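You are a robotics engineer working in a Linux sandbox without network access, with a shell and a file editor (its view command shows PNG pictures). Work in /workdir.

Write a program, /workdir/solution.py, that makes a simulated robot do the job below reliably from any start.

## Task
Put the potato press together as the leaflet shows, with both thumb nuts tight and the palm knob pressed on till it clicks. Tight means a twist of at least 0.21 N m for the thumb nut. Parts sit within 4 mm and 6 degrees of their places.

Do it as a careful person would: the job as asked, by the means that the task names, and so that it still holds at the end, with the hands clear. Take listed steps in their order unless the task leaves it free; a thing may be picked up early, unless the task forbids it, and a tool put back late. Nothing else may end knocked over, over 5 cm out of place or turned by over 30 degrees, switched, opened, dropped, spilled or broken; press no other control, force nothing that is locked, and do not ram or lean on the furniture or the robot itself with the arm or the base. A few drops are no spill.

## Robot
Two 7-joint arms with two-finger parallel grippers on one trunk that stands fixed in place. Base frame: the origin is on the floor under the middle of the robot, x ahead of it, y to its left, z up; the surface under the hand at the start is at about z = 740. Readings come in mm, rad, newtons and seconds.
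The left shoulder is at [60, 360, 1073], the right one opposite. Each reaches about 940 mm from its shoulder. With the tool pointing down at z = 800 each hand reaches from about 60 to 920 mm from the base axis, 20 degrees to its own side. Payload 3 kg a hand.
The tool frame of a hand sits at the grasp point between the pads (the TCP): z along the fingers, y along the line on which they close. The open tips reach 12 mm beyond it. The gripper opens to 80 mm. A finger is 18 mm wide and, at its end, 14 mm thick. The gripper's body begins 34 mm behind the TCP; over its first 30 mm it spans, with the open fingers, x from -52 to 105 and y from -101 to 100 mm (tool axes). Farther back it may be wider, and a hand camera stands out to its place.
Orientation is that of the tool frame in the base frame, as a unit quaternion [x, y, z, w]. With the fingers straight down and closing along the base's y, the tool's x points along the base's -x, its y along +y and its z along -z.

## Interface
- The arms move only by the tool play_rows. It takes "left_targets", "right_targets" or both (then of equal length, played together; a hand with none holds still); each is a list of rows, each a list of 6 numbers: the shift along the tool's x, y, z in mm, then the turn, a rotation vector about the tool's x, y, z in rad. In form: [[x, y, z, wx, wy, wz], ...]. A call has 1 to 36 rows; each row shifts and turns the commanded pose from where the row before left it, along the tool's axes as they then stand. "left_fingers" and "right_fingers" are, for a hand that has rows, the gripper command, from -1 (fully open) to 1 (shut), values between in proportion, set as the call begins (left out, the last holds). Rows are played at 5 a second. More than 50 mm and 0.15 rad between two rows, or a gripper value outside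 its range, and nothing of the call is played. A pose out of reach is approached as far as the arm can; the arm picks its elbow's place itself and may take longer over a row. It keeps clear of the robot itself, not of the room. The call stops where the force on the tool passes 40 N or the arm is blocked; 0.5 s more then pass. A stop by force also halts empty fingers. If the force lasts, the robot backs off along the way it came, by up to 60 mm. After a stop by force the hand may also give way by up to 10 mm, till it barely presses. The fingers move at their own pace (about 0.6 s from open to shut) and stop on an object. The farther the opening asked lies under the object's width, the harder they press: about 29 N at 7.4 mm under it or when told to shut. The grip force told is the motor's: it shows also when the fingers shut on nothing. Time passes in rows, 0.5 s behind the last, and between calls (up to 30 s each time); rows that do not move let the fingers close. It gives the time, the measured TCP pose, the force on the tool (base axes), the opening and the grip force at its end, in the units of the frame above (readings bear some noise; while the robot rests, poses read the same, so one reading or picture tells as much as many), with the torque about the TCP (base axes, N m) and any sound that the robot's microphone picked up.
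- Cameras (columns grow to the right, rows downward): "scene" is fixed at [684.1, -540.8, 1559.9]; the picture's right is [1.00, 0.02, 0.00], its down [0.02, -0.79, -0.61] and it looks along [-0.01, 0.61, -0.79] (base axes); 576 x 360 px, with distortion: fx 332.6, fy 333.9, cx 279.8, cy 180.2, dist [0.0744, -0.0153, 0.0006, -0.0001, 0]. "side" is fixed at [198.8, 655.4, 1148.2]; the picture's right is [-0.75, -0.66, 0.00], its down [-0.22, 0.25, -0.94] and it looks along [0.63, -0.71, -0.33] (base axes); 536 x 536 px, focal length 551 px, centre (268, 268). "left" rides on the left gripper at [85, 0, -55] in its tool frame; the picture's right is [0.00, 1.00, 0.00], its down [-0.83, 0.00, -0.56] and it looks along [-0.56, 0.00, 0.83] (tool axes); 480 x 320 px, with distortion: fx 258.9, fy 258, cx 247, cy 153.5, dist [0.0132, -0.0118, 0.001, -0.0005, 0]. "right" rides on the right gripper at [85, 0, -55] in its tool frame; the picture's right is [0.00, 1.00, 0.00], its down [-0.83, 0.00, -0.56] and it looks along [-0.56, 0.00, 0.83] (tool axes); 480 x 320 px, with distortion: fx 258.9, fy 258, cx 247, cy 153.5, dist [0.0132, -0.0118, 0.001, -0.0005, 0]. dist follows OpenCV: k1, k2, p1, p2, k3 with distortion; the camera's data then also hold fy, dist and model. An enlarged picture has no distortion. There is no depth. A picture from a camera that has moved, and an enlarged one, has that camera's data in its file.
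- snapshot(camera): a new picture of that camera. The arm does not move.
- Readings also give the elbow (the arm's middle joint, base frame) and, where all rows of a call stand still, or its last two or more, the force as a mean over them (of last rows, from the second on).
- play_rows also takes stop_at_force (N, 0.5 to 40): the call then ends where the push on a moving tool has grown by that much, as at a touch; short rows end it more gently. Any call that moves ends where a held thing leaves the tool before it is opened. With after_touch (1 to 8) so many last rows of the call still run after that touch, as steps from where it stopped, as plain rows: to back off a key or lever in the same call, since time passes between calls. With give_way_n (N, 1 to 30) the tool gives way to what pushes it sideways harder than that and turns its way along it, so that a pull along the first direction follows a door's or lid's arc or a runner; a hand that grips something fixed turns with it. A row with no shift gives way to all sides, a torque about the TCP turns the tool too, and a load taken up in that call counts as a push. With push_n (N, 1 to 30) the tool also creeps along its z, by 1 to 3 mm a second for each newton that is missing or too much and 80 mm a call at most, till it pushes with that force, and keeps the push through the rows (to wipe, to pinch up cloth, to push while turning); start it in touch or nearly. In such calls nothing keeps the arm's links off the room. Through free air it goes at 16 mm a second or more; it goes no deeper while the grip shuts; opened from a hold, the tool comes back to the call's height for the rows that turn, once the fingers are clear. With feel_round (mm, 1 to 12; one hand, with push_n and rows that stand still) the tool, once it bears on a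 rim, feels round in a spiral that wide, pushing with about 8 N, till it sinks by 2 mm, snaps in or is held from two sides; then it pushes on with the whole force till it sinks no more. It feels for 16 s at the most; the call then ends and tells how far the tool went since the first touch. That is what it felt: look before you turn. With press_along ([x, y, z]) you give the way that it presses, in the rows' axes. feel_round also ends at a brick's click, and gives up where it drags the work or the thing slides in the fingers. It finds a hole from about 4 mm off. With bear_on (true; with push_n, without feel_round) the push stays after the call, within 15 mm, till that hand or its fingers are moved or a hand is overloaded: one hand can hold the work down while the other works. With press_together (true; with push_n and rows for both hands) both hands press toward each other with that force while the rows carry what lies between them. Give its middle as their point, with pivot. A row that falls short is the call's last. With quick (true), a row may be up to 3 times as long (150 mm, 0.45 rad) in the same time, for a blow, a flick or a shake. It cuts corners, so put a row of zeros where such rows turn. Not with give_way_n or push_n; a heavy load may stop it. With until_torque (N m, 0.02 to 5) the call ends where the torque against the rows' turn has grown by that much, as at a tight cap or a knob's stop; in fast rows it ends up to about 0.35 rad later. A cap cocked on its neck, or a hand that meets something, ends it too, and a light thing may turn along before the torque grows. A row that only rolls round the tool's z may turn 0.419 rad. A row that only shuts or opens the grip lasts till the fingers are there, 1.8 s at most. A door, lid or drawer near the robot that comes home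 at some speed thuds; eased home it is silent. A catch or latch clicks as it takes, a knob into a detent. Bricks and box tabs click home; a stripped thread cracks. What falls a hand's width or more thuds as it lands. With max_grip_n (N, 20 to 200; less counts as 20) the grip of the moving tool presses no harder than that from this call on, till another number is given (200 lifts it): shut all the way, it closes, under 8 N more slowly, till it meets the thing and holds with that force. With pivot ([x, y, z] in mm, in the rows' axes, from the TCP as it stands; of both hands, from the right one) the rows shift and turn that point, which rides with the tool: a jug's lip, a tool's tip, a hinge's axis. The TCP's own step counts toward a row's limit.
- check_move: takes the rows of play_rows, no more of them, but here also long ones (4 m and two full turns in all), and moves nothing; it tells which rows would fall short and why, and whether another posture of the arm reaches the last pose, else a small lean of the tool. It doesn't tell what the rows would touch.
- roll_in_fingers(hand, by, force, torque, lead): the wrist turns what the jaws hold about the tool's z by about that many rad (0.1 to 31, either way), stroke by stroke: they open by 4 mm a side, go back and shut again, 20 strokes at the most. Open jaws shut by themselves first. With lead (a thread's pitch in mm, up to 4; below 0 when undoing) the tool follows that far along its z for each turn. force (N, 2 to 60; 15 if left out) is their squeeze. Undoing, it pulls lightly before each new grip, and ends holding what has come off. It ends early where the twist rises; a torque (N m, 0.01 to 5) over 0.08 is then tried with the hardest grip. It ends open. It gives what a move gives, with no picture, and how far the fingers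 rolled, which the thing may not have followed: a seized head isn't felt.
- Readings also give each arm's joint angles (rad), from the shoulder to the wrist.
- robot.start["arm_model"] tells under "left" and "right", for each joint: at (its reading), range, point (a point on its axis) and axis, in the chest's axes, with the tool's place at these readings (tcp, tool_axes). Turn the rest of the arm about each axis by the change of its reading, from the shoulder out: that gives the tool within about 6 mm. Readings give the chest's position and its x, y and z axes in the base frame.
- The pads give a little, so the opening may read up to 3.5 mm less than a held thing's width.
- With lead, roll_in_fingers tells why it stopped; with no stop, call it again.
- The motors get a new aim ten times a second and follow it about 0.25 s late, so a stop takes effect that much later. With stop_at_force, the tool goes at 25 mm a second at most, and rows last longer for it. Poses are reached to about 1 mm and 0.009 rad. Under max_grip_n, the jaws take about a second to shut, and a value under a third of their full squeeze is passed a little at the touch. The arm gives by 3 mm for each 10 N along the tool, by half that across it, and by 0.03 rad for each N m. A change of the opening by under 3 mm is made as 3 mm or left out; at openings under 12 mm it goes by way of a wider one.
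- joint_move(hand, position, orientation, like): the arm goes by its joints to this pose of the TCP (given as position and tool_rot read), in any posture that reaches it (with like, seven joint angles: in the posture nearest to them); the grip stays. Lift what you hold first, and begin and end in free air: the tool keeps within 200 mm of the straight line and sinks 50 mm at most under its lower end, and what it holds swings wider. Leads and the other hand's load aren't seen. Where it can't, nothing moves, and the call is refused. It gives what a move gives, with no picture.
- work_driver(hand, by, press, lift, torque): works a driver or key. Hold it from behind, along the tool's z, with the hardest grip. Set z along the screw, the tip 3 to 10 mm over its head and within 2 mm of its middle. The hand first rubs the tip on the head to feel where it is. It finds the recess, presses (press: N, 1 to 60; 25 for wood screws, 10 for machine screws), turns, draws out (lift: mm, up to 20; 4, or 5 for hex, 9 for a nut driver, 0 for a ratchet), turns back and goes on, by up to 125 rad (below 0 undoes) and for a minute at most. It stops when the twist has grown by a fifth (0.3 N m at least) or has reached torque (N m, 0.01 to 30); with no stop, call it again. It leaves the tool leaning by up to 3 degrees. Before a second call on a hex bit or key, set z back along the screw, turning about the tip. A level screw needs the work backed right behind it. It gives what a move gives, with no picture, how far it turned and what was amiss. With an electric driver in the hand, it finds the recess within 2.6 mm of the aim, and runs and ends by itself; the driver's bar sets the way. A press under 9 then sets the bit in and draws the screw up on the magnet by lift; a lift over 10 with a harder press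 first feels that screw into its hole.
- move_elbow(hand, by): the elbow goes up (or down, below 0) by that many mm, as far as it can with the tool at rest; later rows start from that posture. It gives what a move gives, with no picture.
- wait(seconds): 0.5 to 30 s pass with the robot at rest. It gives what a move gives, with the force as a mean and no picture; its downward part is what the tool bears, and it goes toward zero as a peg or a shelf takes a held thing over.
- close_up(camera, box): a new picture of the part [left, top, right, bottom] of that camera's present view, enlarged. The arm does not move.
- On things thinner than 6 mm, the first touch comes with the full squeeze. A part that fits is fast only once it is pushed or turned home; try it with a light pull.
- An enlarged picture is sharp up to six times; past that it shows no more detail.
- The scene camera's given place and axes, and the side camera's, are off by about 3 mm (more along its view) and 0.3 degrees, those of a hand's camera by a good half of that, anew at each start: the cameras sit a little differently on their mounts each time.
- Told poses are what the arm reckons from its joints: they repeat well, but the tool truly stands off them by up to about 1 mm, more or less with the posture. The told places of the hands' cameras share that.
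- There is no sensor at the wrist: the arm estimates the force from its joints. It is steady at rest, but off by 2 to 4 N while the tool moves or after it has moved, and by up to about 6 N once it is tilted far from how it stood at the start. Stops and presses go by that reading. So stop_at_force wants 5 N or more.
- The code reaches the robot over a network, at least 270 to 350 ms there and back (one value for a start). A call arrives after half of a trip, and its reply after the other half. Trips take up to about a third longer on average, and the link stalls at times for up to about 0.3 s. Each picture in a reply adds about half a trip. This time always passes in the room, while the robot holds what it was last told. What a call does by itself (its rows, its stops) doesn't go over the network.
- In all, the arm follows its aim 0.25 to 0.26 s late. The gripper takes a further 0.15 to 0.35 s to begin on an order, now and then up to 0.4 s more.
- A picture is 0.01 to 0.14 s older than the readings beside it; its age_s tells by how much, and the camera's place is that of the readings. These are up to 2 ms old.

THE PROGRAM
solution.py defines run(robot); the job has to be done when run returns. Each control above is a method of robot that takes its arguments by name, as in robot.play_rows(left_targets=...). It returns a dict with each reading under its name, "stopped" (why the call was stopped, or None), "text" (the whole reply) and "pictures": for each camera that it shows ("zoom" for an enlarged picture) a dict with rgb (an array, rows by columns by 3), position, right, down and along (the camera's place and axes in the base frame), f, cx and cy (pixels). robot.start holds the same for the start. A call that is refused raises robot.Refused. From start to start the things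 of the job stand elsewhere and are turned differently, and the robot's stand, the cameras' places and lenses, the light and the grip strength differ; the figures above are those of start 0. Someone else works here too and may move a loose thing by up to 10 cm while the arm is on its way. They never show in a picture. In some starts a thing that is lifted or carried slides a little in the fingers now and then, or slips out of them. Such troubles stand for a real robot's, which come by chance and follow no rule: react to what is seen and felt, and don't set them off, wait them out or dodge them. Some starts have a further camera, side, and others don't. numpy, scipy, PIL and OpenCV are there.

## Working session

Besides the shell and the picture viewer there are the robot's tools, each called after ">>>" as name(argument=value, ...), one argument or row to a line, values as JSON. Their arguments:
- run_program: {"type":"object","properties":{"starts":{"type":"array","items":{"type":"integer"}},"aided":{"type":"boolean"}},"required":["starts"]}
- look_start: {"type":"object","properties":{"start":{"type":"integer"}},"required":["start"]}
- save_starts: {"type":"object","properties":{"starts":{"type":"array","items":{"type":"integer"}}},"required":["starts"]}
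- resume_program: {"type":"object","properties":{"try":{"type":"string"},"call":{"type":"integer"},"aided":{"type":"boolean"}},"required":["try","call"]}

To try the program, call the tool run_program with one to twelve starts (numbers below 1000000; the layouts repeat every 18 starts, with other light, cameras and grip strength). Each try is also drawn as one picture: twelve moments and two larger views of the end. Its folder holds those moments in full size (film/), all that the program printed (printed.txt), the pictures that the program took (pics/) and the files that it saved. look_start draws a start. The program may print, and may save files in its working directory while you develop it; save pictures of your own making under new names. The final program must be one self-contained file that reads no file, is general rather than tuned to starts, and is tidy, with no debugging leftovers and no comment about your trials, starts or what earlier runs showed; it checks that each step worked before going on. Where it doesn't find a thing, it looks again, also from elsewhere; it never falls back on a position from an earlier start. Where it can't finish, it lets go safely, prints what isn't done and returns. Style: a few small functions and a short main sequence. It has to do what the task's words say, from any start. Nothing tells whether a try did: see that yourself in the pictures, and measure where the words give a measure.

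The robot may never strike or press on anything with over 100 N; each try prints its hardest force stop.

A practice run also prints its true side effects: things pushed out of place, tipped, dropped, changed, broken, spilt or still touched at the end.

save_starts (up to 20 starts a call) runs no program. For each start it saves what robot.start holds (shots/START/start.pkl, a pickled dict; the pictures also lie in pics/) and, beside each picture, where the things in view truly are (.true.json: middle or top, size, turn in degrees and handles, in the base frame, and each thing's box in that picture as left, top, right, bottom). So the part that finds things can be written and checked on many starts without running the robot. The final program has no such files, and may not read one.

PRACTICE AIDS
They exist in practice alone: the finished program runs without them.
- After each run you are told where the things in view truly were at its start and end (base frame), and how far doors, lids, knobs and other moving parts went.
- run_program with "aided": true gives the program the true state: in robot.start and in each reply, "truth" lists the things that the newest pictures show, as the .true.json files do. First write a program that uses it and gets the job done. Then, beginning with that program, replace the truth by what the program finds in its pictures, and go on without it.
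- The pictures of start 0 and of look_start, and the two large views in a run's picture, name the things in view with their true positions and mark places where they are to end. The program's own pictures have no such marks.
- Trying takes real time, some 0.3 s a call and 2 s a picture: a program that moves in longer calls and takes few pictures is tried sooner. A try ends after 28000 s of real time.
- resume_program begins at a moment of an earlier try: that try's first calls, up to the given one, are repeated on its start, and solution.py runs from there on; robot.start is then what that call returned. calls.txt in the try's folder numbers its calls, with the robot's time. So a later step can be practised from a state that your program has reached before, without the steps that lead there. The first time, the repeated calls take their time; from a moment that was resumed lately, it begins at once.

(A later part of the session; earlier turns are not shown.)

```bash
cd /workdir; sed -n 1,420p dev/p4_job.py
```

```text
# ---------------------------------------------------------------- planning

@dataclass(frozen=True)
class Step:
    """Where a part goes on the base: x along it, then heights of the part's foot."""
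    shape: Shape
    x: float
    seat: float
    entry: float        # where it begins to go on
    let_go: float
    push: bool = False  # a tight fit
    tilt: float = 36    # how far the hand may lean


STEPS = (*(Step(SLEEVE, x, 16, 170, 100) for x in POSTS),
         Step(CUP, 0, 10, 16, 10),
         Step(CRADLE, 0, 58, 170, 58),
         Step(DISC, 0, 61, 74, 73),
         Step(TUBE, 0, 63, 70, 63),
         Step(PLUNGER, 0, 63, 123, 63, push=True),
         Step(BRIDGE, 0, 146, 178, 146),
         *(Step(NUT, x, 158, 170, 166, tilt=0) for x in POSTS),
         Step(RING, 0, 158, 178, 167),
         Step(KNOB, 0, 167, 178, 166, push=True, tilt=18))


@dataclass
class Plan:
    """How a hand takes a part from one pose to another; hold is the tool's pose in the part's frame."""
    cost: float
    arm: Arm = None
    hold: np.ndarray = None
    start: np.ndarray = None
    goal: np.ndarray = None
    bias: np.ndarray = None     # what the picture of the held part gets wrong


def hold_by_top(shape, turn, tilt=0):
    height = shape.grip + 8.5 + (0 if shape is DISC else min(abs(tilt) / 7, 3))
    return up(height) @ spin(turn) @ lean(180 + tilt) @ up(-3.5)


def top_holds(shape, most):
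    """Ways to hold an upright part, with the hand leaning by so many degrees at most."""
    return [hold_by_top(shape, turn, tilt) for tilt, turn in product(range(-most, most + 1, 6), shape.grip_turns)]


def foot_holds(shape, at, tilts=range(-24, 7, 6)):
    """Ways to hold a tipped part that leave its top free for the other hand."""
    foot, palm = up(shape.foot) @ spin(shape.grip_turns[0]), hand_solids(80)[6]
    holds = [foot @ lean(180 - slope(landing(shape, at)) + tilt) @ up(-6) for tilt in tilts]
    return [hold for hold in holds if depth_in(palm, apply(inv(hold), skin(shape.solids))).max() < -2]


def any_holds(shape, at):
    """Ways to hold a part, however it lies, only to move it."""
    if slope(at) < 45:
        return top_holds(shape, 48)
    by_ends = pose((0, 0, shape.height / 2), (np.pi / 2, 0, 0)) @ up(-6)
    return foot_holds(shape, at, range(-48, 49, 12)) + [by_ends] * int(on_side(at) and shape.height < 66)


def span(shape, hold):
    """How wide the part is between the pads."""
    return shape.height if abs(hold[2, 1]) > 0.9 else shape.width


def gap(shape, hold):
    return min(80, span(shape, hold) + 14)


def poised(thing, tool):
    """The tool's pose with the finger tips just over the part."""
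    return at_height(tool, thing.points[:, 2].max() + 22)


def ceiling(hold):
    """The height of the tool at which a part held so is clear of the press."""
    return TABLE + 200 + max(hold[2, 3], 20)


def best_spin(arm, shape, at, hold, points, above=0):
    """The easiest way to take a part from this pose or bring it there: its cost and the part's pose."""
    points, opening = points[norm(points[:, :2] - at[:2, 3], axis=1) < 260], gap(shape, hold)
    best = (np.inf, None)
    for turn in shape.spins:
        tool = up(above) @ at @ turn @ hold
        if slope(tool) > 127 and abs(tool[2, 1]) < 0.2 and tip_height(tool, opening) > -4:
            cost = max(arm.strain(tool), arm.strain(at_height(tool, ceiling(hold)))) + (180 - slope(tool)) / 16
            room = clearance(tool, opening, points) if cost < best[0] else 0
            if room > 2.5 and cost + 40 / room < best[0]:
                best = cost + 40 / room, at @ turn
    return best


def make_plan(arms, shape, holds, start, goal, points):
    """The cheapest plan; without a goal, the part goes back to where it came from."""
    plans = [Plan(np.inf)]
    for arm, hold in product(arms, holds):
        there, first = best_spin(arm, shape, start, hold, points)
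        if there < np.inf:
            here, last = (0, first) if goal is None else best_spin(arm, shape, goal, hold, points, 4)
            plans.append(Plan(there + here, arm, hold, first, last))
    return min(plans, key=lambda plan: plan.cost)


def free_spots(shape, rest, points):
    """Places on the table between the arms for a part that rests so, the roomiest first."""
    tree, spots = cKDTree(points[:, :2]), []
    for x, y in product(range(540, 701, 20), range(-200, 241, 20)):
        spot = pose((x, y, TABLE)) @ spin(0 if on_side(rest) else 90) @ rest
        room = tree.query(apply(spot, skin(shape.solids))[:, :2])[0].min()
        if room > 12:
            spots.append((min(room, 60) - abs(y) / 8, spot))
    return [spot for _, spot in sorted(spots, key=lambda s: -s[0])[:25]]


def with_shadow(points):
    """The points, and more in the room beneath them."""
    above = points[points[:, 2] > TABLE + 45] - (0, 0, TABLE)
    return np.concatenate([points, *(above * (1, 1, share) + (0, 0, TABLE) for share in (0.25, 0.5, 0.75))])


# ---------------------------------------------------------------- what stands where

class Bench:
    """The two arms, and what their cameras have found on the table."""

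    def __init__(self, robot):
        self.arms = [Arm(robot, "right"), Arm(robot, "left")]
        self.base = None
        self.fitted = []
        self.loose = []     # all else that has been found

    def others(self, *things):
        return [t for t in (self.base, *self.fitted, *self.loose) if t not in things]

    def obstacles(self, *things):
        return with_shadow(np.concatenate([t.points for t in self.others(*things)]))

    def missing(self):
        shapes = [LEAFLET] + [step.shape for step in STEPS]
        for thing in self.fitted + self.loose:
            if thing.shape is not REST:
                shapes.remove(thing.shape)
        return shapes

    def place(self, step, height):
        return self.base.pose @ pose((step.x, 0, height))

    def take_turn(self, arm):
        """Sends the other arm out of the way, and lets this one unwind if its elbow has swung out."""
        for each in self.arms:
            if (abs(each.read("joint angles")[2]) > 0.5 or slope(each.aim) < 120 if each is arm
                    else norm(each.aim[:3, 3] - each.home[:3, 3]) > 20):
                each.park()

    def set_base(self, at):
        self.base.pose = at
        for thing in self.fitted:
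            thing.pose = at @ thing.seat

    def find_base(self, views):
        if self.base and support(BASE, self.base.pose, views, self.fitted) > 0.45:
            return
        found = find([BASE], views, [], 0.35)
        if not found:
            raise Setback("the base is not to be seen")
        self.base = self.base or found[0]
        self.set_base(min((found[0].pose @ turn for turn in BASE.spins), key=lambda at: norm(at - self.base.pose)))

    def calibrate(self, arm, views):
        """Finds how the hand's camera sits on its mount, from pictures of the base."""
        views += [arm.look_from(arm.overlook(self.base.pose[:3, 3], turn)) for turn in (-80, 0, 80)]
        at = locate(BASE, self.base.pose, views[-3:], (5, 5, 0, 0, 0.02), ON_TABLE)[0]
        at, lens = fit(BASE, at, views, ON_TABLE, lens=True, reaches=(8, 6, 4, 3, 2, 2, 1.5))
        print('lens', arm.side, lens[:3, 3].round(2), (turn_of(lens) * 1e3).round(1), at[:3, 3].round(2), heading(at).round(2), support(BASE, at, views).round(2))  # dbg
        arm.lens, arm.calibrated = arm.lens @ lens, True
        self.set_base(at)

    def survey(self, turn, leave_out=None):
        """Looks the table over with both hands, notes what stands where, and returns the pictures."""
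        views = []
        for arm in self.arms:
            self.take_turn(arm)
            own = [arm.look_from(pose((x, y * arm.sign, TABLE + 270)) @ spin(turn) @ DOWN)
                   for x, y in ((540, 360), (720, 360), (720, 120), (540, 120))]
            if not arm.calibrated:
                self.find_base(own)
                self.calibrate(arm, own)
            views += own
        self.find_base(views)
        self.loose = [t for t in self.loose if t.shape is REST
                      or support(t.shape, t.pose, views, self.others(t)) > t.shape.plain - 0.15]
        for late, least in (((leave_out, DISC, RING, PLUNGER), 0.6), ((leave_out,), 0.4)):
            self.note(find([shape for shape in self.missing() if shape not in late], views, self.others(), least))
        print('survey', ' '.join(f"{t.shape.name.split()[-1]} {t.pose[:2, 3].round()} {getattr(t, 'score', 0):.2f}" for t in self.loose))  # dbg
        _keep('survey', views)  # dbg
        return views

    def note(self, things):
        self.loose += things + [Thing(REST, up(-REST.face) @ t.pose) for t in things
                                if t.shape is DISC and abs(t.pose[2, 3] - TABLE - REST.face) < 2]

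    def close_views(self, points, arm=None):
        """Yields a growing list of enlarged pictures of the points, each from another side."""
        arm = arm or self.arms[int(points[:, 1].mean() > 0)]
        self.take_turn(arm)
        views = []
        for turn in (0, 70, -70):
            views.append(arm.look_from(arm.overlook(points.mean(0), turn), np.r_[points - 8, points + 8]))
            yield views

    def examine(self, shape, at):
        """Looks closely at where a part seems to lie, and notes it, the right way round, if it is there."""
        *_, views = self.close_views(Thing(shape, at).points)
        ways, others = [at, end_over_end(shape, at)] if on_side(at) or 180 in shape.falls else [at], self.others()
        finds = [locate(shape, way, views, (6, 6, 0, 0, 0.1), PROPPED, others, reaches=(10, 7, 4, 3, 2, 1.5))[0]
                 for way in ways]
        print('   examine', [(a[:3, 3].round().tolist(), round(slope(a)), round(float(support(shape, a, views, others)), 2), round(evidence(shape, a, views, others))) for a in finds], _true(self, Thing(shape, at)))  # dbg
        at = max(finds, key=lambda at: evidence(shape, at, views, others))
        if not propped(shape, at):
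            at = fit(shape, settled(shape, at), views, ON_TABLE, others)[0]
        found = support(shape, at, views, others) > shape.plain
        if found:
            self.note([Thing(shape, at)])
        return found

    def look_on_base(self, step):
        """Notes the step's part if it is somewhere on the way into its place."""
        ends = [Thing(step.shape, self.place(step, height)).points for height in (step.seat, step.entry)]
        *_, views = self.close_views(np.concatenate(ends))
        at, score = locate(step.shape, self.place(step, (step.seat + step.entry) / 2), views,
                           (1.5, 1.5, (step.entry - step.seat) / 2 + 4, 0, 0), (1, 1, 3, 0.01, 0.01, 0.01),
                           self.others())
        print('   on base', (inv(self.base.pose) @ at)[:3, 3].round(1), score.round(2), _true(self, Thing(step.shape, at)))  # dbg
        if score > step.shape.plain:
            self.loose.append(Thing(step.shape, at, inv(self.base.pose) @ at))

    def look_for(self, shape, views, near):
        """Looks for a part that has been moved or has fallen, beginning near where it last was."""
        spots = [pose((x, y, TABLE)) for x, y in product(range(520, 961, 80), range(-400, 401, 80))]
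        spots += [self.base.pose @ pose((x, y, BASE.face)) for x, y in product((-60, 0, 60), (-25, 25))]
        spots.sort(key=lambda spot: norm(spot[:2, 3] - near[:2]))
        leaning = [tilt for tilt in (18, 40, 65, 115, 140, 162) if tilt < max((0, *shape.falls)) + 45]
        places = chain((t.pose for t in find([shape], views, self.others(), shape.plain - 0.1)),
                       islice(hunt(shape, spots, (0, *shape.falls), views, self.others()), 4),
                       islice(hunt(shape, spots[:30], leaning, views, self.others()), 4))
        any(self.examine(shape, at) for at in places)

    def look_at_base(self, arm, step):
        """Measures the base anew with the camera that measured the load."""
        spots = [(step.x + i, j, z) for i in (-9, 9) for j in (-9, 9) for z in (135, 180)]
        if step.x == 0 and step.entry < 178:
            spots = [(i, j, z) for i in (-75, 75) for j in (-30, 30) for z in (15, 170)]
        views = [arm.look(), arm.look(apply(self.base.pose, spots))]
        at, score = locate(BASE, self.base.pose, views, (2, 2, 0, 0, 0), (1.5, 1.5, 0.5, 0.002, 0.002, 0.01),
                           self.others(self.base))
        print('   base', at[:3, 3].round(2), heading(at).round(2), slope(at).round(2), score.round(2))  # dbg
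        if score < 0.3:
            raise Setback("the base is not where it was")
        self.set_base(at)

    def seated(self, thing, step, arm):
        """Whether the pictures show the part in its place."""
        thing.pose = self.place(step, step.seat)
        for views in self.close_views(thing.points, arm):
            at, score = locate(thing.shape, thing.pose, views, (1.5, 1.5, 8, 0, 0), (1, 1, 3, 0.03, 0.03, 0.01),
                               self.others(thing))
            off = inv(thing.pose) @ at
            print('   check', off[:3, 3].round(1), slope(off).round(1), score.round(2), _true(self, thing))  # dbg
            if score > thing.shape.plain - 0.1 and norm(off[:3, 3]) < 3 and slope(off) < 4:
                return True
        return False


# ---------------------------------------------------------------- the job

class Job(Bench):
    def __init__(self, robot):
        super().__init__(robot)
        self.robot = robot
        self.thing = None   # the part being worked on
        self.load = None    # its plan, while it hangs in a hand

    def plan(self, start, step):
        shape = step.shape
        return make_plan(self.arms, shape, top_holds(shape, step.tilt), start, self.place(step, step.let_go),
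                         self.obstacles(self.thing))

    def pick(self, plan):
        thing, arm = self.thing, plan.arm
        if not arm:
            raise Setback(f"no hand can take the {thing.shape.name}")
        shape, others = thing.shape, self.others(thing)
        print('   pick', arm.side, (plan.start @ plan.hold)[:3, 3].round(1), heading(plan.start @ plan.hold).round(), 'tilt', np.degrees(np.arcsin((plan.start @ plan.hold)[2, 0])).round(), 'cost', round(plan.cost, 1))  # dbg
        self.take_turn(arm)
        view = arm.look_from(poised(thing, plan.start @ plan.hold), np.r_[thing.points - 6, thing.points + 6])
        at, score = locate(shape, plan.start, [view], (9, 9, 0, 0, 0.05), ON_TABLE, others)
        print('   seen', (at[:3, 3] - plan.start[:3, 3]).round(2), score.round(2), np.round(arm.read('joint angles'), 1))  # dbg
        if score < shape.plain - 0.1:
            raise Setback(f"the {shape.name} is not where it was")
        thing.pose = plan.start = at
        tool, opening = at @ plan.hold, gap(shape, plan.hold)
        arm.go(poised(thing, tool), opening=opening, rest=2)
        arm.move(up(max(0, -0.5 - tip_height(tool, opening))) @ tool, stop_at_force=8)
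        if arm.tool[2, 3] > tool[2, 3] + 5:
            raise Setback(f"the fingers met something over the {shape.name}")
        arm.fingers(max(0, shape.width - shape.squeeze))
        self.study_grip(plan)

    def study_grip(self, plan):
        """Measures how the part sits in the fingers while it still stands level."""
        shape, grip = self.thing.shape, inv(plan.arm.tool) @ plan.start
        grip[1, 3] -= apply(grip, (0, 0, shape.height / 2))[1]
        plan.hold = inv(grip)
        view = self.show_load(plan)
        at, score = locate(shape, view.tool @ grip, [view], (2, 2, 0, 0, 0), (2, 2, 0.2, 1e-4, 1e-4, 0.02))
        plan.hold = inv(at) @ view.tool
        plan.bias = inv(measure_load(shape, at, view)[0]) @ at
        print('   grip', plan.arm.opening, plan.arm.read('finger_force'), (inv(view.tool @ grip) @ at)[:3, 3].round(2), score.round(2), 'bias', plan.bias[:3, 3].round(1), np.degrees(turn_of(plan.bias)).round(1))  # dbg
        if score < 0.25:
            raise Setback(f"the {shape.name} is badly gripped")

    def show_load(self, plan):
        thing = self.thing
        thing.pose = plan.arm.tool @ inv(plan.hold)
        if not plan.arm.holds(span(thing.shape, plan.hold)):
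            raise Setback(f"the {thing.shape.name} is not in the hand")
        return plan.arm.look(np.r_[thing.points - 3, thing.points + 3])

    def look_at_load(self, plan):
        """Checks that the part is in the hand, and measures how it has moved there since it was gripped."""
        thing, view = self.thing, self.show_load(plan)
        expected = view.tool @ inv(plan.hold)
        at, score = measure_load(thing.shape, expected, view)
        thing.pose = at @ plan.bias
        moved = inv(expected) @ thing.pose  # dbg
        print('   held', moved[:3, 3].round(2), np.degrees(turn_of(moved)).round(1), score.round(2), plan.arm.opening, _true(self, thing))  # dbg
        if score < 0.25:
            raise Setback(f"the {thing.shape.name} has shifted in the hand")
        plan.hold = inv(thing.pose) @ view.tool

    def carry(self, plan, goal):
        arm, shape, points = plan.arm, self.thing.shape, self.obstacles(self.thing)
        tree, body = cKDTree(points), apply(inv(plan.hold), skin(shape.solids))

        def room(tool):
            load = apply(tool, body)
            nearest = tree.query(load, distance_upper_bound=20)[0].min()
            return min(clearance(tool, arm.opening, points), nearest, load[:, 2].min() - TABLE - 10)

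        self.load = plan
        _inject(self, plan, goal, room)  # dbg
        if slope(arm.aim) < 120:
            arm.swing(pose((540, 160 * arm.sign, HIGH)) @ DOWN)
        arm.carry(goal, room, ceiling(plan.hold))

    def put_down(self, plan, at):
        self.carry(plan, up(20) @ at @ plan.hold)
        plan.arm.move(up(-3) @ at @ plan.hold, stop_at_force=6)
        plan.arm.fingers(gap(self.thing.shape, plan.hold))
        self.thing.pose, self.load = at, None
        plan.arm.rise()

    def shift(self, suits, *keep_out):
        """Moves the part, resting as it does, to a free spot that suits."""
        thing, shape, points = self.thing, self.thing.shape, self.obstacles(self.thing)
        spots = free_spots(shape, landing(shape, thing.pose), np.concatenate([points, *keep_out]))
        plans = (make_plan(self.arms, shape, any_holds(shape, thing.pose), thing.pose, spot, points)
                 for spot in spots if suits(spot))
        plan = next((plan for plan in plans if plan.arm), Plan(np.inf))
        self.pick(plan)
        self.put_down(plan, plan.goal)

    def bring_out(self, suits):
        """Shifts the part, and before it those other parts that are in the hand's way."""
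        thing, holds = self.thing, any_holds(self.thing.shape, self.thing.pose)
        movable = sorted((t for t in self.loose if t is not thing and t.shape not in (LEAFLET, REST, DISC)),
                         key=lambda t: norm(t.pose[:2, 3] - thing.pose[:2, 3]))
        for count in range(len(movable) + 1):
            plan = make_plan(self.arms, thing.shape, holds, thing.pose, None, self.obstacles(thing, *movable[:count]))
            if plan.arm:
                tool = plan.start @ plan.hold
                for self.thing in movable[:count]:
                    if clearance(tool, gap(thing.shape, plan.hold), with_shadow(self.thing.points)) < 4:
                        print('   aside', self.thing.shape.name)  # dbg
                        self.shift(lambda _: True, apply(tool, skin(hand_solids(80))))
                break
        self.thing = thing
        self.shift(suits)

    def foot_plan(self, at):
        shape = self.thing.shape
        starts = [at, end_over_end(shape, at)] if shape in (SLEEVE, TUBE) else [at]
        return min((make_plan(self.arms, shape, foot_holds(shape, at), start, None, self.obstacles(self.thing))
                    for start in starts), key=lambda plan: plan.cost)

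    def hand_over(self, plan):
        """Passes the part from the hand at its foot to the other one; returns that hand's plan."""
        shape, giver, taker = self.thing.shape, plan.arm, self.arms[plan.arm.sign < 0]
        hold = hold_by_top(shape, shape.grip_turns[0] + (180 if on_side(plan.start) else 10 + 90 * giver.sign))
        self.load = plan
        giver.go(at_height(giver.aim, ceiling(plan.hold)))
        meeting = pose((580, 0, HIGH)) @ spin(-90 * giver.sign) @ lean(90) @ spin(-shape.grip_turns[0])
        giver.swing(meeting @ plan.hold)
        self.look_at_load(plan)
        tool = self.thing.pose @ hold
        taker.swing(tool @ up(shape.grip - shape.height - 40))
        taker.move(tool @ up(shape.grip - shape.height - 10), opening=gap(shape, hold), rest=2)
        if taker.move(tool, stop_at_force=8):
            taker.fingers(0)
        print('   taken', taker.opening, taker.read('wrist_force'), giver.read('wrist_force'), _true(self, self.thing))  # dbg
        if taker.holds(shape.width):
            self.load = Plan(0, taker, hold)
        empty = taker if self.load is plan else giver
        empty.fingers(gap(shape, hold))
        empty.go(empty.aim @ up(-70))
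```

```bash
cd /workdir; sed -n '421,$p' dev/p4_job.py
```

```text
        empty.park()
        if empty is taker:
            raise Setback(f"the {taker.side} hand did not get the {shape.name}")
        return self.load

    def turn_over(self):
        """Rights the tipped part: one hand lifts it by its foot, the other takes its top and stands it up."""
        thing, shape = self.thing, self.thing.shape
        if not self.foot_plan(thing.pose).arm:
            self.bring_out(lambda at: self.foot_plan(at).arm)
        plan, points = self.foot_plan(thing.pose), self.obstacles(thing)
        self.pick(plan)
        plan = self.hand_over(plan)
        places = (best_spin(plan.arm, shape, spot, plan.hold, points)[1] for spot in free_spots(shape, up(0), points))
        plan.start = next((at for at in places if at is not None), None)
        if plan.start is None:
            raise Setback(f"there is no room for the {shape.name}")
        self.put_down(plan, plan.start)
        self.loose.remove(thing)
        if not self.examine(shape, thing.pose) or slope(self.loose[-1].pose) > 45:
            raise Setback(f"the {shape.name} did not stay upright")
        self.thing = self.loose[-1]

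    def tool_for(self, plan, step, height):
        """The tool's pose with the held part over its place, the foot at this height."""
        turn = heading(plan.goal) - heading(self.base.pose)
        return self.place(step, height) @ spin(turn if step.shape.round else 180 * round(turn / 180)) @ plan.hold

    def line_up(self, plan, step):
        """Brings the held part to just over its place, by pictures of both."""
        height = max(step.entry + 25, 190 - plan.hold[2, 3])
        beside = [self.tool_for(plan, step, height) @ pose((0, 0 if step.shape.round else y, 0)) for y in (-35, 35)]
        self.carry(plan, min(beside, key=lambda tool: norm(tool[:3, 3] - plan.arm.shoulder)))
        self.look_at_load(plan)
        self.look_at_base(plan.arm, step)
        plan.arm.go(self.tool_for(plan, step, height))
        plan.arm.hover(self.tool_for(plan, step, step.entry + 4))

    def lower(self, plan, step, feel):
        """Lowers the part into its place; tells whether it went in."""
        arm, deep = plan.arm, self.tool_for(plan, step, step.let_go + 3)[2, 3]
        goal = self.tool_for(plan, step, step.let_go - (30 if step.push else 1.5))
        for force in (28, 34) if step.push else (8, 14):
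            if arm.tool[2, 3] > goal[2, 3]:
                arm.move(goal, stop_at_force=force)
            print('   down', apply(inv(self.base.pose), (arm.tool @ inv(plan.hold))[:3, 3]).round(1), arm.read('wrist_force'), _extra(arm.reply))  # dbg
            if arm.tool[2, 3] < deep and (step.shape is not KNOB or arm.reply.get("heard")):
                break
        if feel and arm.tool[2, 3] > deep:
            arm.press(15, feel_round=4)
            print('   feel', apply(inv(self.base.pose), (arm.tool @ inv(plan.hold))[:3, 3]).round(1), arm.read('wrist_force'), _extra(arm.reply))  # dbg
        return arm.tool[2, 3] < deep

    def tighten(self, plan, step):
        """Screws the nut down, then turns it with the hardest grip until the twist shows that it is tight."""
        arm, seat = plan.arm, self.tool_for(plan, step, step.seat)[:3, 3]
        for _ in range(5):
            arm.reply = self.robot.roll_in_fingers(hand=arm.side, by=25, force=15, torque=0.25, lead=1.25)
            print('   roll', (arm.tool[:3, 3] - seat).round(1), arm.read('ft_torque'), arm.opening, _extra(arm.reply))  # dbg
            if arm.reply["stopped"] or arm.tool[2, 3] < seat[2] + 1:
                arm.roll(arm.sign * arm.read("joint angles")[6] - 0.9, opening=gap(NUT, plan.hold))
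                arm.go(pose(seat - arm.aim[:3, 3]) @ arm.aim)
                arm.fingers(0)
                if not arm.holds(NUT.width):
                    break
                stopped = arm.roll(1.2, 0.1, until_torque=0.26)
                print('   wrench', arm.read('ft_torque'), arm.opening, arm.read('finger_force'), arm.read('joint angles')[6], _extra(arm.reply))  # dbg
                if stopped:
                    arm.roll(0.6, 0.1)
                    print('   more', arm.read('ft_torque'), arm.opening, _extra(arm.reply))  # dbg
                    return
        raise Setback("the thumb nut does not get tight")

    def mount(self, plan, step):
        """Takes the part and puts it on; one that is on already is only pressed or turned home."""
        self.pick(plan)
        for attempt in range(3):
            if attempt or self.thing.seat is None:
                self.line_up(plan, step)
            if self.lower(plan, step, attempt > 0):
                break
        else:
            raise Setback(f"the {step.shape.name} does not go on")
        self.thing.pose, self.load = self.place(step, step.seat), None
        if step.shape is NUT:
            self.tighten(plan, step)
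        plan.arm.fingers(min(80, step.shape.width + 10))
        print('   let go', _extra(plan.arm.reply))  # dbg
        plan.arm.rise()

    def choose(self, step):
        """Decides which part to work on, and how; first come those that are half on or tipped."""
        options = []
        for self.thing in [t for t in self.loose if t.shape is step.shape]:
            if self.thing.seat is not None:
                return make_plan(self.arms, step.shape, top_holds(step.shape, step.tilt), self.thing.pose, None,
                                 self.obstacles(self.thing))
            if slope(self.thing.pose) > 45:
                self.turn_over()
            options.append((self.plan(self.thing.pose, step), self.thing))
        if not options:
            raise Setback(f"the {step.shape.name} is not to be seen")
        plan, self.thing = min(options, key=lambda option: option[0].cost)
        if not plan.arm or propped(step.shape, self.thing.pose):
            self.bring_out(lambda at: self.plan(at, step).arm)
            plan = self.plan(self.thing.pose, step)
        return plan

    def fit_part(self, step):
        plan, thing = self.choose(step), self.thing
        if thing.seat is None or thing.seat[2, 3] > step.seat + 2.5 or step.push or step.shape is NUT:
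            self.mount(plan, step)
        if not self.seated(thing, step, plan.arm):
            raise Setback(f"the {step.shape.name} is not in its place")
        thing.seat = pose((step.x, 0, step.seat))
        self.loose.remove(thing)
        self.fitted.append(thing)
        self.thing = None

    def let_go(self):
        """Puts back a part that still hangs in a hand, opens both hands and lifts them clear."""
        plan, troubles = self.load, (Setback, self.robot.Refused)
        held = plan and plan.arm.holds(span(self.thing.shape, plan.hold))
        if plan:
            self.thing.pose = plan.arm.tool @ inv(plan.hold)
        if held and plan.start is not None:
            with suppress(*troubles):
                self.put_down(plan, plan.start)
        for arm in self.arms:
            with suppress(*troubles):
                if held and self.load and arm is plan.arm:
                    arm.move(at_height(arm.aim, TABLE), stop_at_force=6)
                arm.aim = arm.tool
                arm.fingers(arm.opening + 14)
                arm.rise()
        self.load = None

    def look_again(self, step, turn):
        """Forgets the part that gave trouble, and finds it anew, along with any that it has knocked."""
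        lost = self.thing or Thing(step.shape, pose((700, 0, TABLE)))
        self.loose = [t for t in self.loose if t is not lost]
        views = self.survey(turn, leave_out=lost.shape)
        if lost.shape is step.shape and norm((lost.pose - self.place(step, 0))[:2, 3]) < 50:
            self.look_on_base(step)
        for shape in self.missing():
            if shape is not LEAFLET:
                self.look_for(shape, views, lost.pose[:3, 3])

    def do(self, step):
        """Fits the step's part, with new looks and tries after setbacks; tells whether it is on."""
        for attempt, turn in enumerate((0, 0, 35, -35, 0, 35)):
            try:
                if attempt:
                    self.look_again(step, turn)
                elif not self.base:
                    self.survey(turn)
                self.fit_part(step)
                return True
            except (Setback, self.robot.Refused) as trouble:
                print(trouble)
                _trouble(self)  # dbg
                self.let_go()
        return False


def run(robot):
    job = Job(robot)
    _resume(job)  # dbg
    for step in STEPS[len(job.fitted):]:
        _mark(job, step)  # dbg
        if not job.do(step):
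            break
    with suppress(Setback, robot.Refused):
        job.take_turn(None)
    left = [step.shape.name for step in STEPS[len(job.fitted):]]
    print(f"Not fitted: {', '.join(left)}." if left else "The potato press is put together.")
```

```bash
cd /workdir; cat dev/debug_tail.py; cat dev/build.sh; cat dev/ed.py; cat dev/last.sh; cat dev/sum.sh; cat dev/state.py; cat dev/t46.py; ls; ls runs 2>/dev/null | tail -30
```

```text
# ---- development only
import pickle as _pickle, traceback as _tb, base64 as _b64
_LOG, _KEPT, _STATES, _NOW = [], [], [], {'time': 0, 'truth': None, 'calls': 0}
_Q = []
_fit0, _run0 = fit, run
_SH = {s.name: s for s in list(globals().values()) if isinstance(s, Shape)}
def _pack(views): return [(v.picture, v.camera, v.tool, v.opening) for v in views]
def fit(shape, at, views, spread, others=(), **kw):
    out = _fit0(shape, at, views, spread, others, **kw)
    if len(views) < 4:
        _LOG.append(dict(shape=shape.name, start=at, at=out[0], spread=spread, others=[(t.shape.name, t.pose) for t in others], views=_pack(views), time=_NOW['time']))
    return out
def _keep(tag, views): _KEPT.append((tag, _NOW['time'], _pack(views), _NOW['truth']))
def _extra(reply):
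    return {k: (v[:70] if isinstance(v, str) else v) for k, v in reply.items() if v and k not in ('text', 'truth', 'pictures') and not k.startswith(('chest', 'left_', 'right_', 'left j', 'right j', 'stopped in'))}
def _true(job, thing):
    ts = [t for t in _NOW['truth'] or () if t['name'] == thing.shape.name]
    if not ts: return f"#{len(_LOG) - 1}"
    mid = thing.points.mean(0)
    t = min(ts, key=lambda t: norm(mid - t['centre']))
    return f"#{len(_LOG) - 1} true {(np.array(t['centre'][:2]) - thing.pose[:2, 3]).round().tolist()} z {t['foot_top_z'][0] - thing.pose[2, 3]:.0f} tilt {t['tilt']}"
def _trouble(job):
    print('   !! at', _NOW, ) if 0 else print('   !! at', _NOW['time'], 'call', _NOW['calls'], [(a.side, a.tool[:3, 3].round().tolist(), a.opening, _extra(a.reply)) for a in job.arms])
    job.robot.wait(seconds=1)
    job.robot.snapshot(camera='scene')
    known = job.others(job.thing)
    print('   !! truth', [(t['name'].split()[-1], t['centre'], t['tilt']) for t in _NOW['truth'] or () if t['name'] in _SH and 'leaflet' not in t['name'] and
          (t['tilt'] > 3 or not any(k.shape.name == t['name'] and norm(k.pose[:2, 3] - t['centre'][:2]) < 5 for k in known))])
def _mark(job, step):
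    print(step.shape.name, step.x, 'time', _NOW['time'], 'call', _NOW['calls'])
    if job.base:
        _STATES.append(dict(calls=_NOW['calls'], base=job.base.pose, fitted=[(t.shape.name, t.pose, t.seat) for t in job.fitted], loose=[(t.shape.name, t.pose) for t in job.loose],
                            arms=[(a.lens, a.aim, a.mount, {**a.wide, 'rgb': a.wide['rgb'].shape}) for a in job.arms]))
def _resume(job):
    if globals().get('_STATE'):
        s = _pickle.loads(_b64.b64decode(_STATE))
        _NOW['calls'] = s['calls']
        job.base = Thing(BASE, s['base'])
        job.fitted = [Thing(_SH[n], p, q) for n, p, q in s['fitted']]
        job.loose = [Thing(_SH[n], p) for n, p in s['loose']]
        for a, (lens, aim, mount, wide) in zip(job.arms, s['arms']):
            a.lens, a.aim, a.mount, a.wide, a.calibrated = lens, aim, mount, {**wide, 'rgb': np.zeros(wide['rgb'], np.uint8)}, True
_DROPS, _RNG = {}, []
def _inject(job, plan, goal, room):
    """Development only: lets the part fall part-way along a carry."""
    name = job.thing.shape.name
    if not _RNG: _RNG.append(np.random.default_rng(int(abs(sum(job.robot.start['left_position'])) * 10) + _DROPS.get('seed', 0)))
    key = ('done', len(job.fitted))
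    if key in _NOW or slope(plan.arm.aim) < 120 or plan.arm.aim[2, 3] > TABLE + 130: return
    _NOW[key] = True
    if _RNG[0].random() < _DROPS.get(name.split()[-1], _DROPS.get('all', 0)):
        _NOW['drop'] = int(_RNG[0].integers(*_DROPS.get('rows', (2, 11))))
_follow0 = Arm.follow
def _follow(self, way, rest=1, **o):
    k = _NOW.pop('drop', None)
    if k is None: return _follow0(self, way, rest, **o)
    k = max(1, min(k, len(way) - 3))
    tilt = _RNG[0].uniform(-7, 7, 2)
    skew = pose(turn=np.radians((*tilt, 0)) * 0.7)
    if not _follow0(self, way[:k], 0) or not _follow0(self, [way[k - 1] @ skew], 0): return False
    print('   INJECTED drop at row', k, self.tool[:3, 3].round())
    _follow0(self, [w @ skew for w in way[k:k + 3]], 1, opening=min(80, self.opening + 10))
    self.reply['stopped'] = 'injected'
    return False
Arm.follow = _follow
class _Spy:
    def __init__(self, robot):
        self._r = robot
        if globals().get('_STATE'):
            arms = _pickle.loads(_b64.b64decode(_STATE))['arms']
            self.start = {**robot.start, 'pictures': {'right': arms[0][3], 'left': arms[1][3]}}
    def __getattr__(self, name):
        f = getattr(self._r, name)
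        if name in ('start', 'Refused'): return f
        def call(**kw):
            r = f(**kw)
            _NOW['calls'] += 1
            if "left_joint angles" in r: _Q.append((name, _NOW["calls"], r["time"], r["left_position"], r["right_position"], r["left_joint angles"], r["right_joint angles"]))
            _NOW['time'] = r.get('time', _NOW['time'])
            if r.get('pictures') and 'truth' in r: _NOW['truth'] = r['truth']
            if r.get('heard'): print('   HEARD', r['heard'], 'time', _NOW['time'], 'call', _NOW['calls'])
            return r
        return call
def run(robot):
    try:
        _run0(_Spy(robot))
    except Exception:
        _tb.print_exc()
    _pickle.dump(_LOG, open('fits.pkl', 'wb')); _pickle.dump(_KEPT, open('kept.pkl', 'wb')); _pickle.dump(_STATES, open('states.pkl', 'wb'))
    _pickle.dump(_Q, open("q.pkl", "wb"))
    print(' ' * 3000)
#!/bin/sh
# build.sh [final | resume RUNDIR STEPINDEX]
cd /workdir
cat dev/p[0-9]_*.py | grep -v '# dbg$' > dev/core.py
if [ "$1" = final ]; then cp dev/core.py solution.py; else cat dev/p[0-9]_*.py dev/debug_tail.py > solution.py; fi
if [ "$1" = resume ]; then python3 - "$2" "$3" <<'PY'
import sys,pickle,base64
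S=pickle.load(open(f'/workdir/runs/{sys.argv[1]}/states.pkl','rb'))
s=next(s for s in S if len(s['fitted'])==int(sys.argv[2]))
open('/workdir/solution.py','a').write(f"\n_STATE = {base64.b64encode(pickle.dumps(s))!r}\n")
print('resume at call',s['calls'])
PY
fi
python3 -c "import ast;ast.parse(open('solution.py').read())"
def sub(path, a, b):
    path='/workdir/dev/'+{'1':'p1_shapes.py','2':'p2_vision.py','3':'p3_arm.py','4':'p4_job.py'}.get(str(path),str(path))
    s=open(path).read(); assert s.count(a)==1, (path,s.count(a),a); open(path,'w').write(s.replace(a,b))
def between(path, a, b, new):
    path='/workdir/dev/'+{'1':'p1_shapes.py','2':'p2_vision.py','3':'p3_arm.py','4':'p4_job.py'}.get(str(path),str(path))
    s=open(path).read(); i=s.index(a); j=s.index(b,i) if b else len(s); open(path,'w').write(s[:i]+new+s[j:])
#!/bin/sh
# print the log of the newest run (or of the run given)
d=${1:-$(ls -d /workdir/runs/* | tail -1)}
cut -c1-${W:-330} $d/printed.txt | grep -v '^ *$'
#!/bin/sh
# short account of each try of a batch: sum.sh 022
for d in /workdir/runs/$1_*; do echo "== $(basename $d)"; grep -v '^ *$' $d/printed.txt | awk -v w=${W:-170} '
/^[a-z]+ [a-z]+ -?[0-9]+ time/ {step=$2 " " $3; next}
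/INJECTED|^the |^no |^there|Traceback|Error|!! truth|aside|taken|Not fitted|is put together|crack|SHORT|on base/ { if (step!="") {print " [" step "]"; step=""}; sub(/^ +/,""); sub(/the (left|right) arm was stopped: /,""); if ($0!="injected") print "    " substr($0,1,w) }'; done
import sys; sys.path.insert(0,'/workdir/dev')
from show import *
class Fake:
    Refused=RuntimeError
    def __init__(s,n): s.start=pickle.load(open(f'/workdir/shots/{n%18}/start.pkl','rb'))
def job_at(run,nfit):
    d=glob.glob(f'/workdir/runs/{run}*')[0]
    s=next(s for s in pickle.load(open(d+'/states.pkl','rb')) if len(s['fitted'])==nfit)
    job=Job(Fake(int(d.split('start')[-1])))
    job.base=Thing(BASE,s['base']); job.fitted=[Thing(SH[n],p,q) for n,p,q in s['fitted']]; job.loose=[Thing(SH[n],p) for n,p in s['loose']]
    return job
from state import *
import time
job=job_at('019_start46',1); F=load('019_start46')
job.loose=[t for t in job.loose if t.shape is not SLEEVE]
job.thing=th=Thing(SLEEVE,F[13]['at']); job.loose.append(th)
def pick(plan):
    if not plan.arm: raise Setback
    t=plan.start@plan.hold; print('pick',job.thing.shape.name,plan.arm.side,t[:3,3].round(),heading(t).round(),slope(t).round(),span(job.thing.shape,plan.hold),round(plan.cost,1))
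def put(plan,at):
    t=at@plan.hold; print('put',t[:3,3].round(),heading(t).round(),slope(t).round()); job.thing.pose=at
job.pick,job.put_down=pick,put
t0=time.time()
job.bring_out(lambda at: job.foot_plan(at).arm); pick(job.foot_plan(th.pose)); print(time.time()-t0)
# disc
job=job_at('019_start45',4); K=pickle.load(open('/workdir/runs/019_start45/kept.pkl','rb'))
job.loose=[t for t in job.loose if t.shape is not DISC]
job.examine=lambda s,at: print('examine',at[:3,3].round(),slope(at).round(),round(time.time()-t0))
t0=time.time(); job.look_for(DISC,[View(*v) for v in K[3][2]],np.array([679,220,831.]))
dev
dev_old1
dev_old2
dev_old3
dev_old4
pics
runs
shots
solution.py
start0
015_start49
015_start50
016_start49
017_start38
017_start43
017_start46
017_start47
018_start49
019_start36
019_start37
019_start38
019_start45
019_start46
019_start47
019_start49
019_start50
020_start38
021_start38
022_start51
022_start52
022_start53
022_start54
022_start55
022_start56
022_start57
022_start58
022_start59
022_start60
022_start61
022_start62
```

```bash
cd /workdir; cp -r dev dev_old5; W=150 dev/sum.sh 022 | head -230
```

```text
== 022_start51
 [sleeve 70]
    INJECTED drop at row 7 [706.  79. 971.]
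    !! truth [('sleeve', [329.0, 167.0, 11.0], 90)]
    on base [ 68.6  -1.4 166.7] 0.03 #12 true [-5.0, -140.0] z -150 tilt 0
    the spacer sleeve is not to be seen
    !! truth [('sleeve', [329.0, 167.0, 11.0], 90)]
    on base [ 69.5   1.5 168.8] 0.0 #18 true [-2.0, -141.0] z -152 tilt 0
    the spacer sleeve is not to be seen
    !! truth [('sleeve', [329.0, 167.0, 11.0], 90)]
    on base [72.7 -3.3 20.2] 0.17 #27 true [-7.0, -144.0] z -4 tilt 0
    the spacer sleeve is not to be seen
    !! truth [('sleeve', [329.0, 167.0, 11.0], 90)]
    on base [72.4 -3.3 19. ] 0.18 #33 true [-7.0, -143.0] z -3 tilt 0
    the spacer sleeve is not to be seen
    !! truth [('sleeve', [329.0, 167.0, 11.0], 90)]
    on base [72.3 -3.2 20.1] 0.17 #38 true [-7.0, -143.0] z -4 tilt 0
    the spacer sleeve is not to be seen
    !! truth [('sleeve', [329.0, 167.0, 11.0], 90)]
    Not fitted: spacer sleeve, mash cup, hopper cradle, ricing disc, hopper tube, press plunger, bridge bar, thumb nut, thumb nut, buffer ring, palm knob.
== 022_start52
 [sleeve 70]
    INJECTED drop at row 8 [734. 119. 962.]
    !! truth [('sleeve', [802.0, 268.0, 751.0], 90)]
    on base [72.4  0.3 26.7] 0.11 #11 true [5.0, -142.0] z -10 tilt 0
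    aside hopper tube
    taken 21.4 [-0.6, 1.9, 1.9] [-1.0, -0.4, -0.6] #24 true [0.0, 21.0] z -15 tilt 90
 [cradle 0]
    INJECTED drop at row 3 [619. -18. 818.]
    !! truth [('cradle', [614.0, -18.0, 746.0], 0)]
 [disc 0]
    INJECTED drop at row 2 [691. 233. 799.]
    !! truth [('disc', [686.0, 237.0, 761.0], 0)]
 [tube 0]
    INJECTED drop at row 7 [610. -92. 825.]
    !! truth [('tube', [637.0, -89.0, 770.0], 0)]
 [nut -70]
    INJECTED drop at row 9 [ 731. -206.  870.]
    !! truth [('nut', [804.0, -211.0, 747.0], 0)]
 [nut 70]
    stopped in row 8 (left hand): the held thing left the tool; the commanded pose is now the measured one
    !! truth [('nut', [516.0, -101.0, 747.0], 180)]
    taken 28.9 [0.4, -4.1, -0.1] [-4.3, -1.4, 1.5] #109 true [1.0, -7.0] z -19 tilt 90
 [knob 0]
    SHORT [ 7.493e+02 -2.000e-01  8.962e+02] [ -3.2  -0.1 -15.9] [ 0.003 -0.015  0.001]
    SHORT [7.504e+02 8.000e-01 9.650e+02] [ 2.9  0.6 16.5] [-0.003  0.012  0.   ]
    The potato press is put together.
== 022_start53
 [sleeve -70]
    INJECTED drop at row 5 [705. 334. 825.]
    !! truth [('sleeve', [735.0, 363.0, 751.0], 90)]
    taken 21.3 [2.9, -2.3, -1.7] [1.4, -0.4, 0.9] #11 true [-1.0, -22.0] z -15 tilt 90
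 [cradle 0]
    INJECTED drop at row 7 [639.  25. 890.]
    !! truth [('sleeve', [755.0, -80.0, 777.0], 180), ('cradle', [645.0, 16.0, 746.0], 0)]
 [disc 0]
    INJECTED drop at row 8 [701. 188. 850.]
    !! truth [('sleeve', [755.0, -80.0, 777.0], 180), ('disc', [714.0, 142.0, 741.0], 0)]
 [bar 0]
    INJECTED drop at row 8 [646.  41. 910.]
    !! truth [('sleeve', [755.0, -80.0, 777.0], 180), ('bar', [647.0, 13.0, 746.0], 180)]
    no hand can take the bridge bar
    !! truth [('sleeve', [755.0, -80.0, 777.0], 180), ('bar', [647.0, 13.0, 746.0], 180)]
    no hand can take the bridge bar
    !! truth [('sleeve', [755.0, -80.0, 777.0], 180), ('bar', [647.0, 13.0, 746.0], 180)]
    no hand can take the bridge bar
    !! truth [('sleeve', [755.0, -80.0, 777.0], 180), ('bar', [647.0, 13.0, 746.0], 180)]
    no hand can take the bridge bar
    !! truth [('sleeve', [755.0, -80.0, 777.0], 180), ('bar', [647.0, 13.0, 746.0], 180)]
    no hand can take the bridge bar
    !! truth [('sleeve', [755.0, -80.0, 777.0], 180), ('bar', [647.0, 13.0, 746.0], 180)]
    Not fitted: bridge bar, thumb nut, thumb nut, buffer ring, palm knob.
== 022_start54
 [cup 0]
    INJECTED drop at row 7 [907. 240. 936.]
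    !! truth [('cup', [887.0, 212.0, 761.0], 3)]
    no hand can take the mash cup
    !! truth [('cup', [887.0, 212.0, 761.0], 3)]
    no hand can take the mash cup
    !! truth [('cup', [887.0, 212.0, 761.0], 3)]
    no hand can take the mash cup
    !! truth [('cup', [887.0, 212.0, 761.0], 3)]
    no hand can take the mash cup
    !! truth [('cup', [887.0, 212.0, 761.0], 3)]
    no hand can take the mash cup
    !! truth [('cup', [887.0, 212.0, 761.0], 3)]
    Not fitted: mash cup, hopper cradle, ricing disc, hopper tube, press plunger, bridge bar, thumb nut, thumb nut, buffer ring, palm knob.
== 022_start55
 [disc 0]
    SHORT [755.9 -20.7 816.2] [-1.1 -0.2 -5.5] [-0.003  0.001  0.002]
    SHORT [755.9 -20.7 930.1] [1.9 0.2 5.7] [-0.002 -0.002 -0.   ]
    SHORT [756.1 -20.9 816.2] [-1.4  0.  -5.4] [-0.001 -0.003 -0.002]
    SHORT [756.1 -20.9 930.1] [0.5 0.4 5.3] [-0.001  0.007  0.002]
    SHORT [756.2 -20.4 815.9] [-1.  -0.2 -5.8] [-0.002 -0.001 -0.002]
    the ricing disc does not go on
    !! truth [('disc', [756.0, -20.0, 813.0], 3)]
    SHORT [625.9 164.1 800. ] [0.9 1.6 6.4] [0.002 0.002 0.001]
 [tube 0]
    INJECTED drop at row 8 [762. 116. 985.]
    !! truth [('tube', [811.0, 108.0, 774.0], 100)]
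    the hopper tube is not to be seen
    !! truth [('tube', [811.0, 108.0, 774.0], 100)]
    taken 59.4 [-0.3, -0.2, -0.3] [-0.4, 0.4, -1.8] #65 true [0.0, -29.0] z -42 tilt 91
 [plunger 0]
    INJECTED drop at row 2 [525. -70. 865.]
    !! truth [('tube', [755.0, -22.0, 833.0], 180), ('plunger', [579.0, 36.0, 756.0], 102)]
    taken 12.0 [-0.5, -0.7, -1.4] [-1.0, -2.3, -0.9] #82 true [0.0, 56.0] z -34 tilt 89
    the press plunger is not in its place
    !! truth [('tube', [756.0, -22.0, 834.0], 180), ('plunger', [757.0, -22.0, 861.0], 0)]
    on base [-0.  -2.2 64. ] 0.39 #93 true [-0.0, 0.0] z -1 tilt 0
    the press plunger is not to be seen
    !! truth [('tube', [756.0, -22.0, 834.0], 180), ('plunger', [757.0, -22.0, 861.0], 0)]
    on base [-0.1 -2.1 65.2] 0.4 #110 true [-0.0, 0.0] z -2 tilt 0
    the press plunger is not to be seen
    !! truth [('tube', [756.0, -22.0, 834.0], 180), ('plunger', [757.0, -22.0, 861.0], 0)]
    SHORT [701.3 -48.2 975. ] [-0.5 -1.2  3.9] [-0.     0.01   0.007]
    on base [ 0.  -2.2 65.2] 0.44 #119 true [-0.0, 0.0] z -2 tilt 0
    the press plunger is not in its place
    !! truth [('tube', [756.0, -22.0, 834.0], 180), ('plunger', [757.0, -22.0, 861.0], 0)]
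    on base [ 0.  -2.  65.4] 0.41 #126 true [-0.0, 0.0] z -3 tilt 0
    the press plunger is not in its place
    !! truth [('tube', [756.0, -22.0, 834.0], 180), ('plunger', [756.0, -22.0, 861.0], 0)]
    Not fitted: press plunger, bridge bar, thumb nut, thumb nut, buffer ring, palm knob.
== 022_start56
 [sleeve 70]
    INJECTED drop at row 3 [591. 334. 814.]
    !! truth [('sleeve', [629.0, 324.0, 751.0], 90)]
    taken 21.2 [-1.8, 0.8, 0.3] [3.2, -0.4, 1.3] #21 true [-0.0, -21.0] z -15 tilt 90
 [cradle 0]
    INJECTED drop at row 2 [644.  -6. 780.]
    !! truth [('sleeve', [767.0, 4.0, 777.0], 180), ('cradle', [643.0, -4.0, 746.0], 0)]
 [tube 0]
    INJECTED drop at row 5 [773. 250. 825.]
    !! truth [('sleeve', [767.0, 4.0, 777.0], 180), ('tube', [770.0, 226.0, 770.0], 0)]
 [plunger 0]
    INJECTED drop at row 10 [823. 123. 936.]
    !! truth [('sleeve', [767.0, 4.0, 777.0], 180), ('plunger', [782.0, 63.0, 798.0], 0)]
 [bar 0]
    INJECTED drop at row 5 [600. -89. 870.]
    !! truth [('sleeve', [767.0, 4.0, 777.0], 180), ('bar', [639.0, -81.0, 746.0], 0)]
    no hand can take the bridge bar
    !! truth [('sleeve', [767.0, 4.0, 777.0], 180), ('bar', [639.0, -81.0, 746.0], 0)]
    no hand can take the bridge bar
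    !! truth [('sleeve', [767.0, 4.0, 777.0], 180), ('bar', [639.0, -81.0, 746.0], 0)]
    no hand can take the bridge bar
    !! truth [('sleeve', [767.0, 4.0, 777.0], 180), ('bar', [639.0, -81.0, 746.0], 0)]
    no hand can take the bridge bar
    !! truth [('sleeve', [767.0, 4.0, 777.0], 180), ('bar', [639.0, -81.0, 746.0], 0)]
    no hand can take the bridge bar
    !! truth [('sleeve', [767.0, 4.0, 777.0], 180), ('bar', [639.0, -81.0, 746.0], 0)]
    Not fitted: bridge bar, thumb nut, thumb nut, buffer ring, palm knob.
== 022_start57
 [sleeve 70]
    INJECTED drop at row 7 [900. 216. 914.]
    !! truth [('sleeve', [905.0, 226.0, 751.0], 90)]
    no hand can take the spacer sleeve
    !! truth [('sleeve', [905.0, 226.0, 751.0], 90)]
    no hand can take the spacer sleeve
    !! truth [('sleeve', [905.0, 226.0, 751.0], 90)]
    no hand can take the spacer sleeve
    !! truth [('sleeve', [905.0, 226.0, 751.0], 90)]
    no hand can take the spacer sleeve
    !! truth [('sleeve', [905.0, 226.0, 751.0], 90)]
    no hand can take the spacer sleeve
    !! truth [('sleeve', [905.0, 226.0, 751.0], 90)]
    Not fitted: spacer sleeve, mash cup, hopper cradle, ricing disc, hopper tube, press plunger, bridge bar, thumb nut, thumb nut, buffer ring, palm knob.
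== 022_start58
 [sleeve -70]
    INJECTED drop at row 2 [620. 164. 813.]
    !! truth [('sleeve', [655.0, 178.0, 751.0], 90)]
    taken 20.9 [-0.7, 0.0, 2.8] [0.9, -0.2, 1.3] #11 true [0.0, -21.0] z -15 tilt 90
 [cradle 0]
    INJECTED drop at row 3 [664. -96. 801.]
    !! truth [('cradle', [663.0, -86.0, 746.0], 0)]
 [disc 0]
    INJECTED drop at row 9 [620. 212. 840.]
    !! truth [('disc', [640.0, 176.0, 741.0], 0)]
 [nut 70]
    INJECTED drop at row 8 [ 744. -128.  800.]
    !! truth []
    taken 29.3 [-2.6, -4.1, 4.3] [-1.0, -0.8, 2.1] #92 true [1.0, 10.0] z -16 tilt 90
 [ring 0]
    the buffer ring is not in the hand
    !! truth [('ring', [720.0, -183.0, 745.0], 0)]
    the buffer ring is not in the hand
    !! truth [('ring', [720.0, -182.0, 745.0], 0)]
 [knob 0]
    The potato press is put together.
== 022_start59
 [sleeve 70]
    INJECTED drop at row 5 [911. 244. 865.]
    !! truth [('sleeve', [872.0, 217.0, 751.0], 90), ('tube', [555.0, 330.0, 770.0], 0)]
    SHORT [870.1 221.4 784. ] [ 133.7   48.6 -135.1] [-1.309 -0.219  2.333]
    SHORT [870.1 221.4 784. ] [ 128.8   50.9 -132.5] [-1.304 -0.244  2.277]
    out of reach
    !! truth [('sleeve', [872.0, 217.0, 751.0], 90)]
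    SHORT [ 816.1  226.1 1010. ] [-4.1  0.  30.7] [-0. -0.  0.]
    SHORT [870.2 221.4 784. ] [ 132.    47.9 -136.5] [-1.305 -0.233  2.32 ]
    SHORT [870.2 221.4 784. ] [ 129.    50.  -134.7] [-1.301 -0.252  2.268]
    out of reach
    !! truth [('sleeve', [872.0, 217.0, 751.0], 90)]
    SHORT [ 816.7  227.7 1010. ] [-3.4 -0.3 31.6] [-0.  0.  0.]
    SHORT [870.1 221.4 784. ] [ 132.7   48.  -136.1] [-1.308 -0.238  2.317]
    SHORT [870.1 221.4 784. ] [ 130.6   49.7 -134.8] [-1.306 -0.242  2.291]
    out of reach
    !! truth [('sleeve', [872.0, 217.0, 751.0], 90)]
    SHORT [ 817.1  226.7 1010. ] [-3.3  0.1 28.6] [-0.001 -0.004 -0.003]
    SHORT [870.3 221.3 784. ] [ 132.6   47.6 -135.9] [-1.312 -0.228  2.334]
    SHORT [870.3 221.3 784. ] [ 130.9   49.2 -134.6] [-1.308 -0.235  2.307]
    out of reach
    !! truth [('sleeve', [872.0, 217.0, 751.0], 90)]
    SHORT [ 817.9  226.4 1010. ] [-2.6 -0.6 29.5] [0.003 0.001 0.   ]
    SHORT [870.3 221.4 784. ] [ 133.4   47.5 -135.2] [-1.312 -0.216  2.349]
    SHORT [870.3 221.4 784. ] [ 130.4   49.  -135.2] [-1.308 -0.226  2.325]
    out of reach
    !! truth [('sleeve', [872.0, 217.0, 751.0], 90)]
    SHORT [ 817.9  227.3 1010. ] [-1.4 -1.1 19.3] [-0.001 -0.002 -0.001]
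    Not fitted: spacer sleeve, mash cup, hopper cradle, ricing disc, hopper tube, press plunger, bridge bar, thumb nut, thumb nut, buffer ring, palm knob.
== 022_start60
 [sleeve 70]
    INJECTED drop at row 5 [661. 254. 843.]
    !! truth [('sleeve', [681.0, 110.0, 751.0], 90)]
    aside hopper tube
    taken 20.6 [0.6, -1.9, 1.8] [-1.7, 0.1, -1.4] #23 true [1.0, 20.0] z -15 tilt 90
 [tube 0]
    INJECTED drop at row 2 [ 561. -141.  825.]
    !! truth [('sleeve', [760.0, 63.0, 777.0], 180), ('tube', [568.0, -148.0, 770.0], 0)]
 [plunger 0]
    INJECTED drop at row 3 [633. 150. 865.]
    !! truth [('sleeve', [760.0, 63.0, 777.0], 180), ('plunger', [707.0, 15.0, 764.0], 92)]
```

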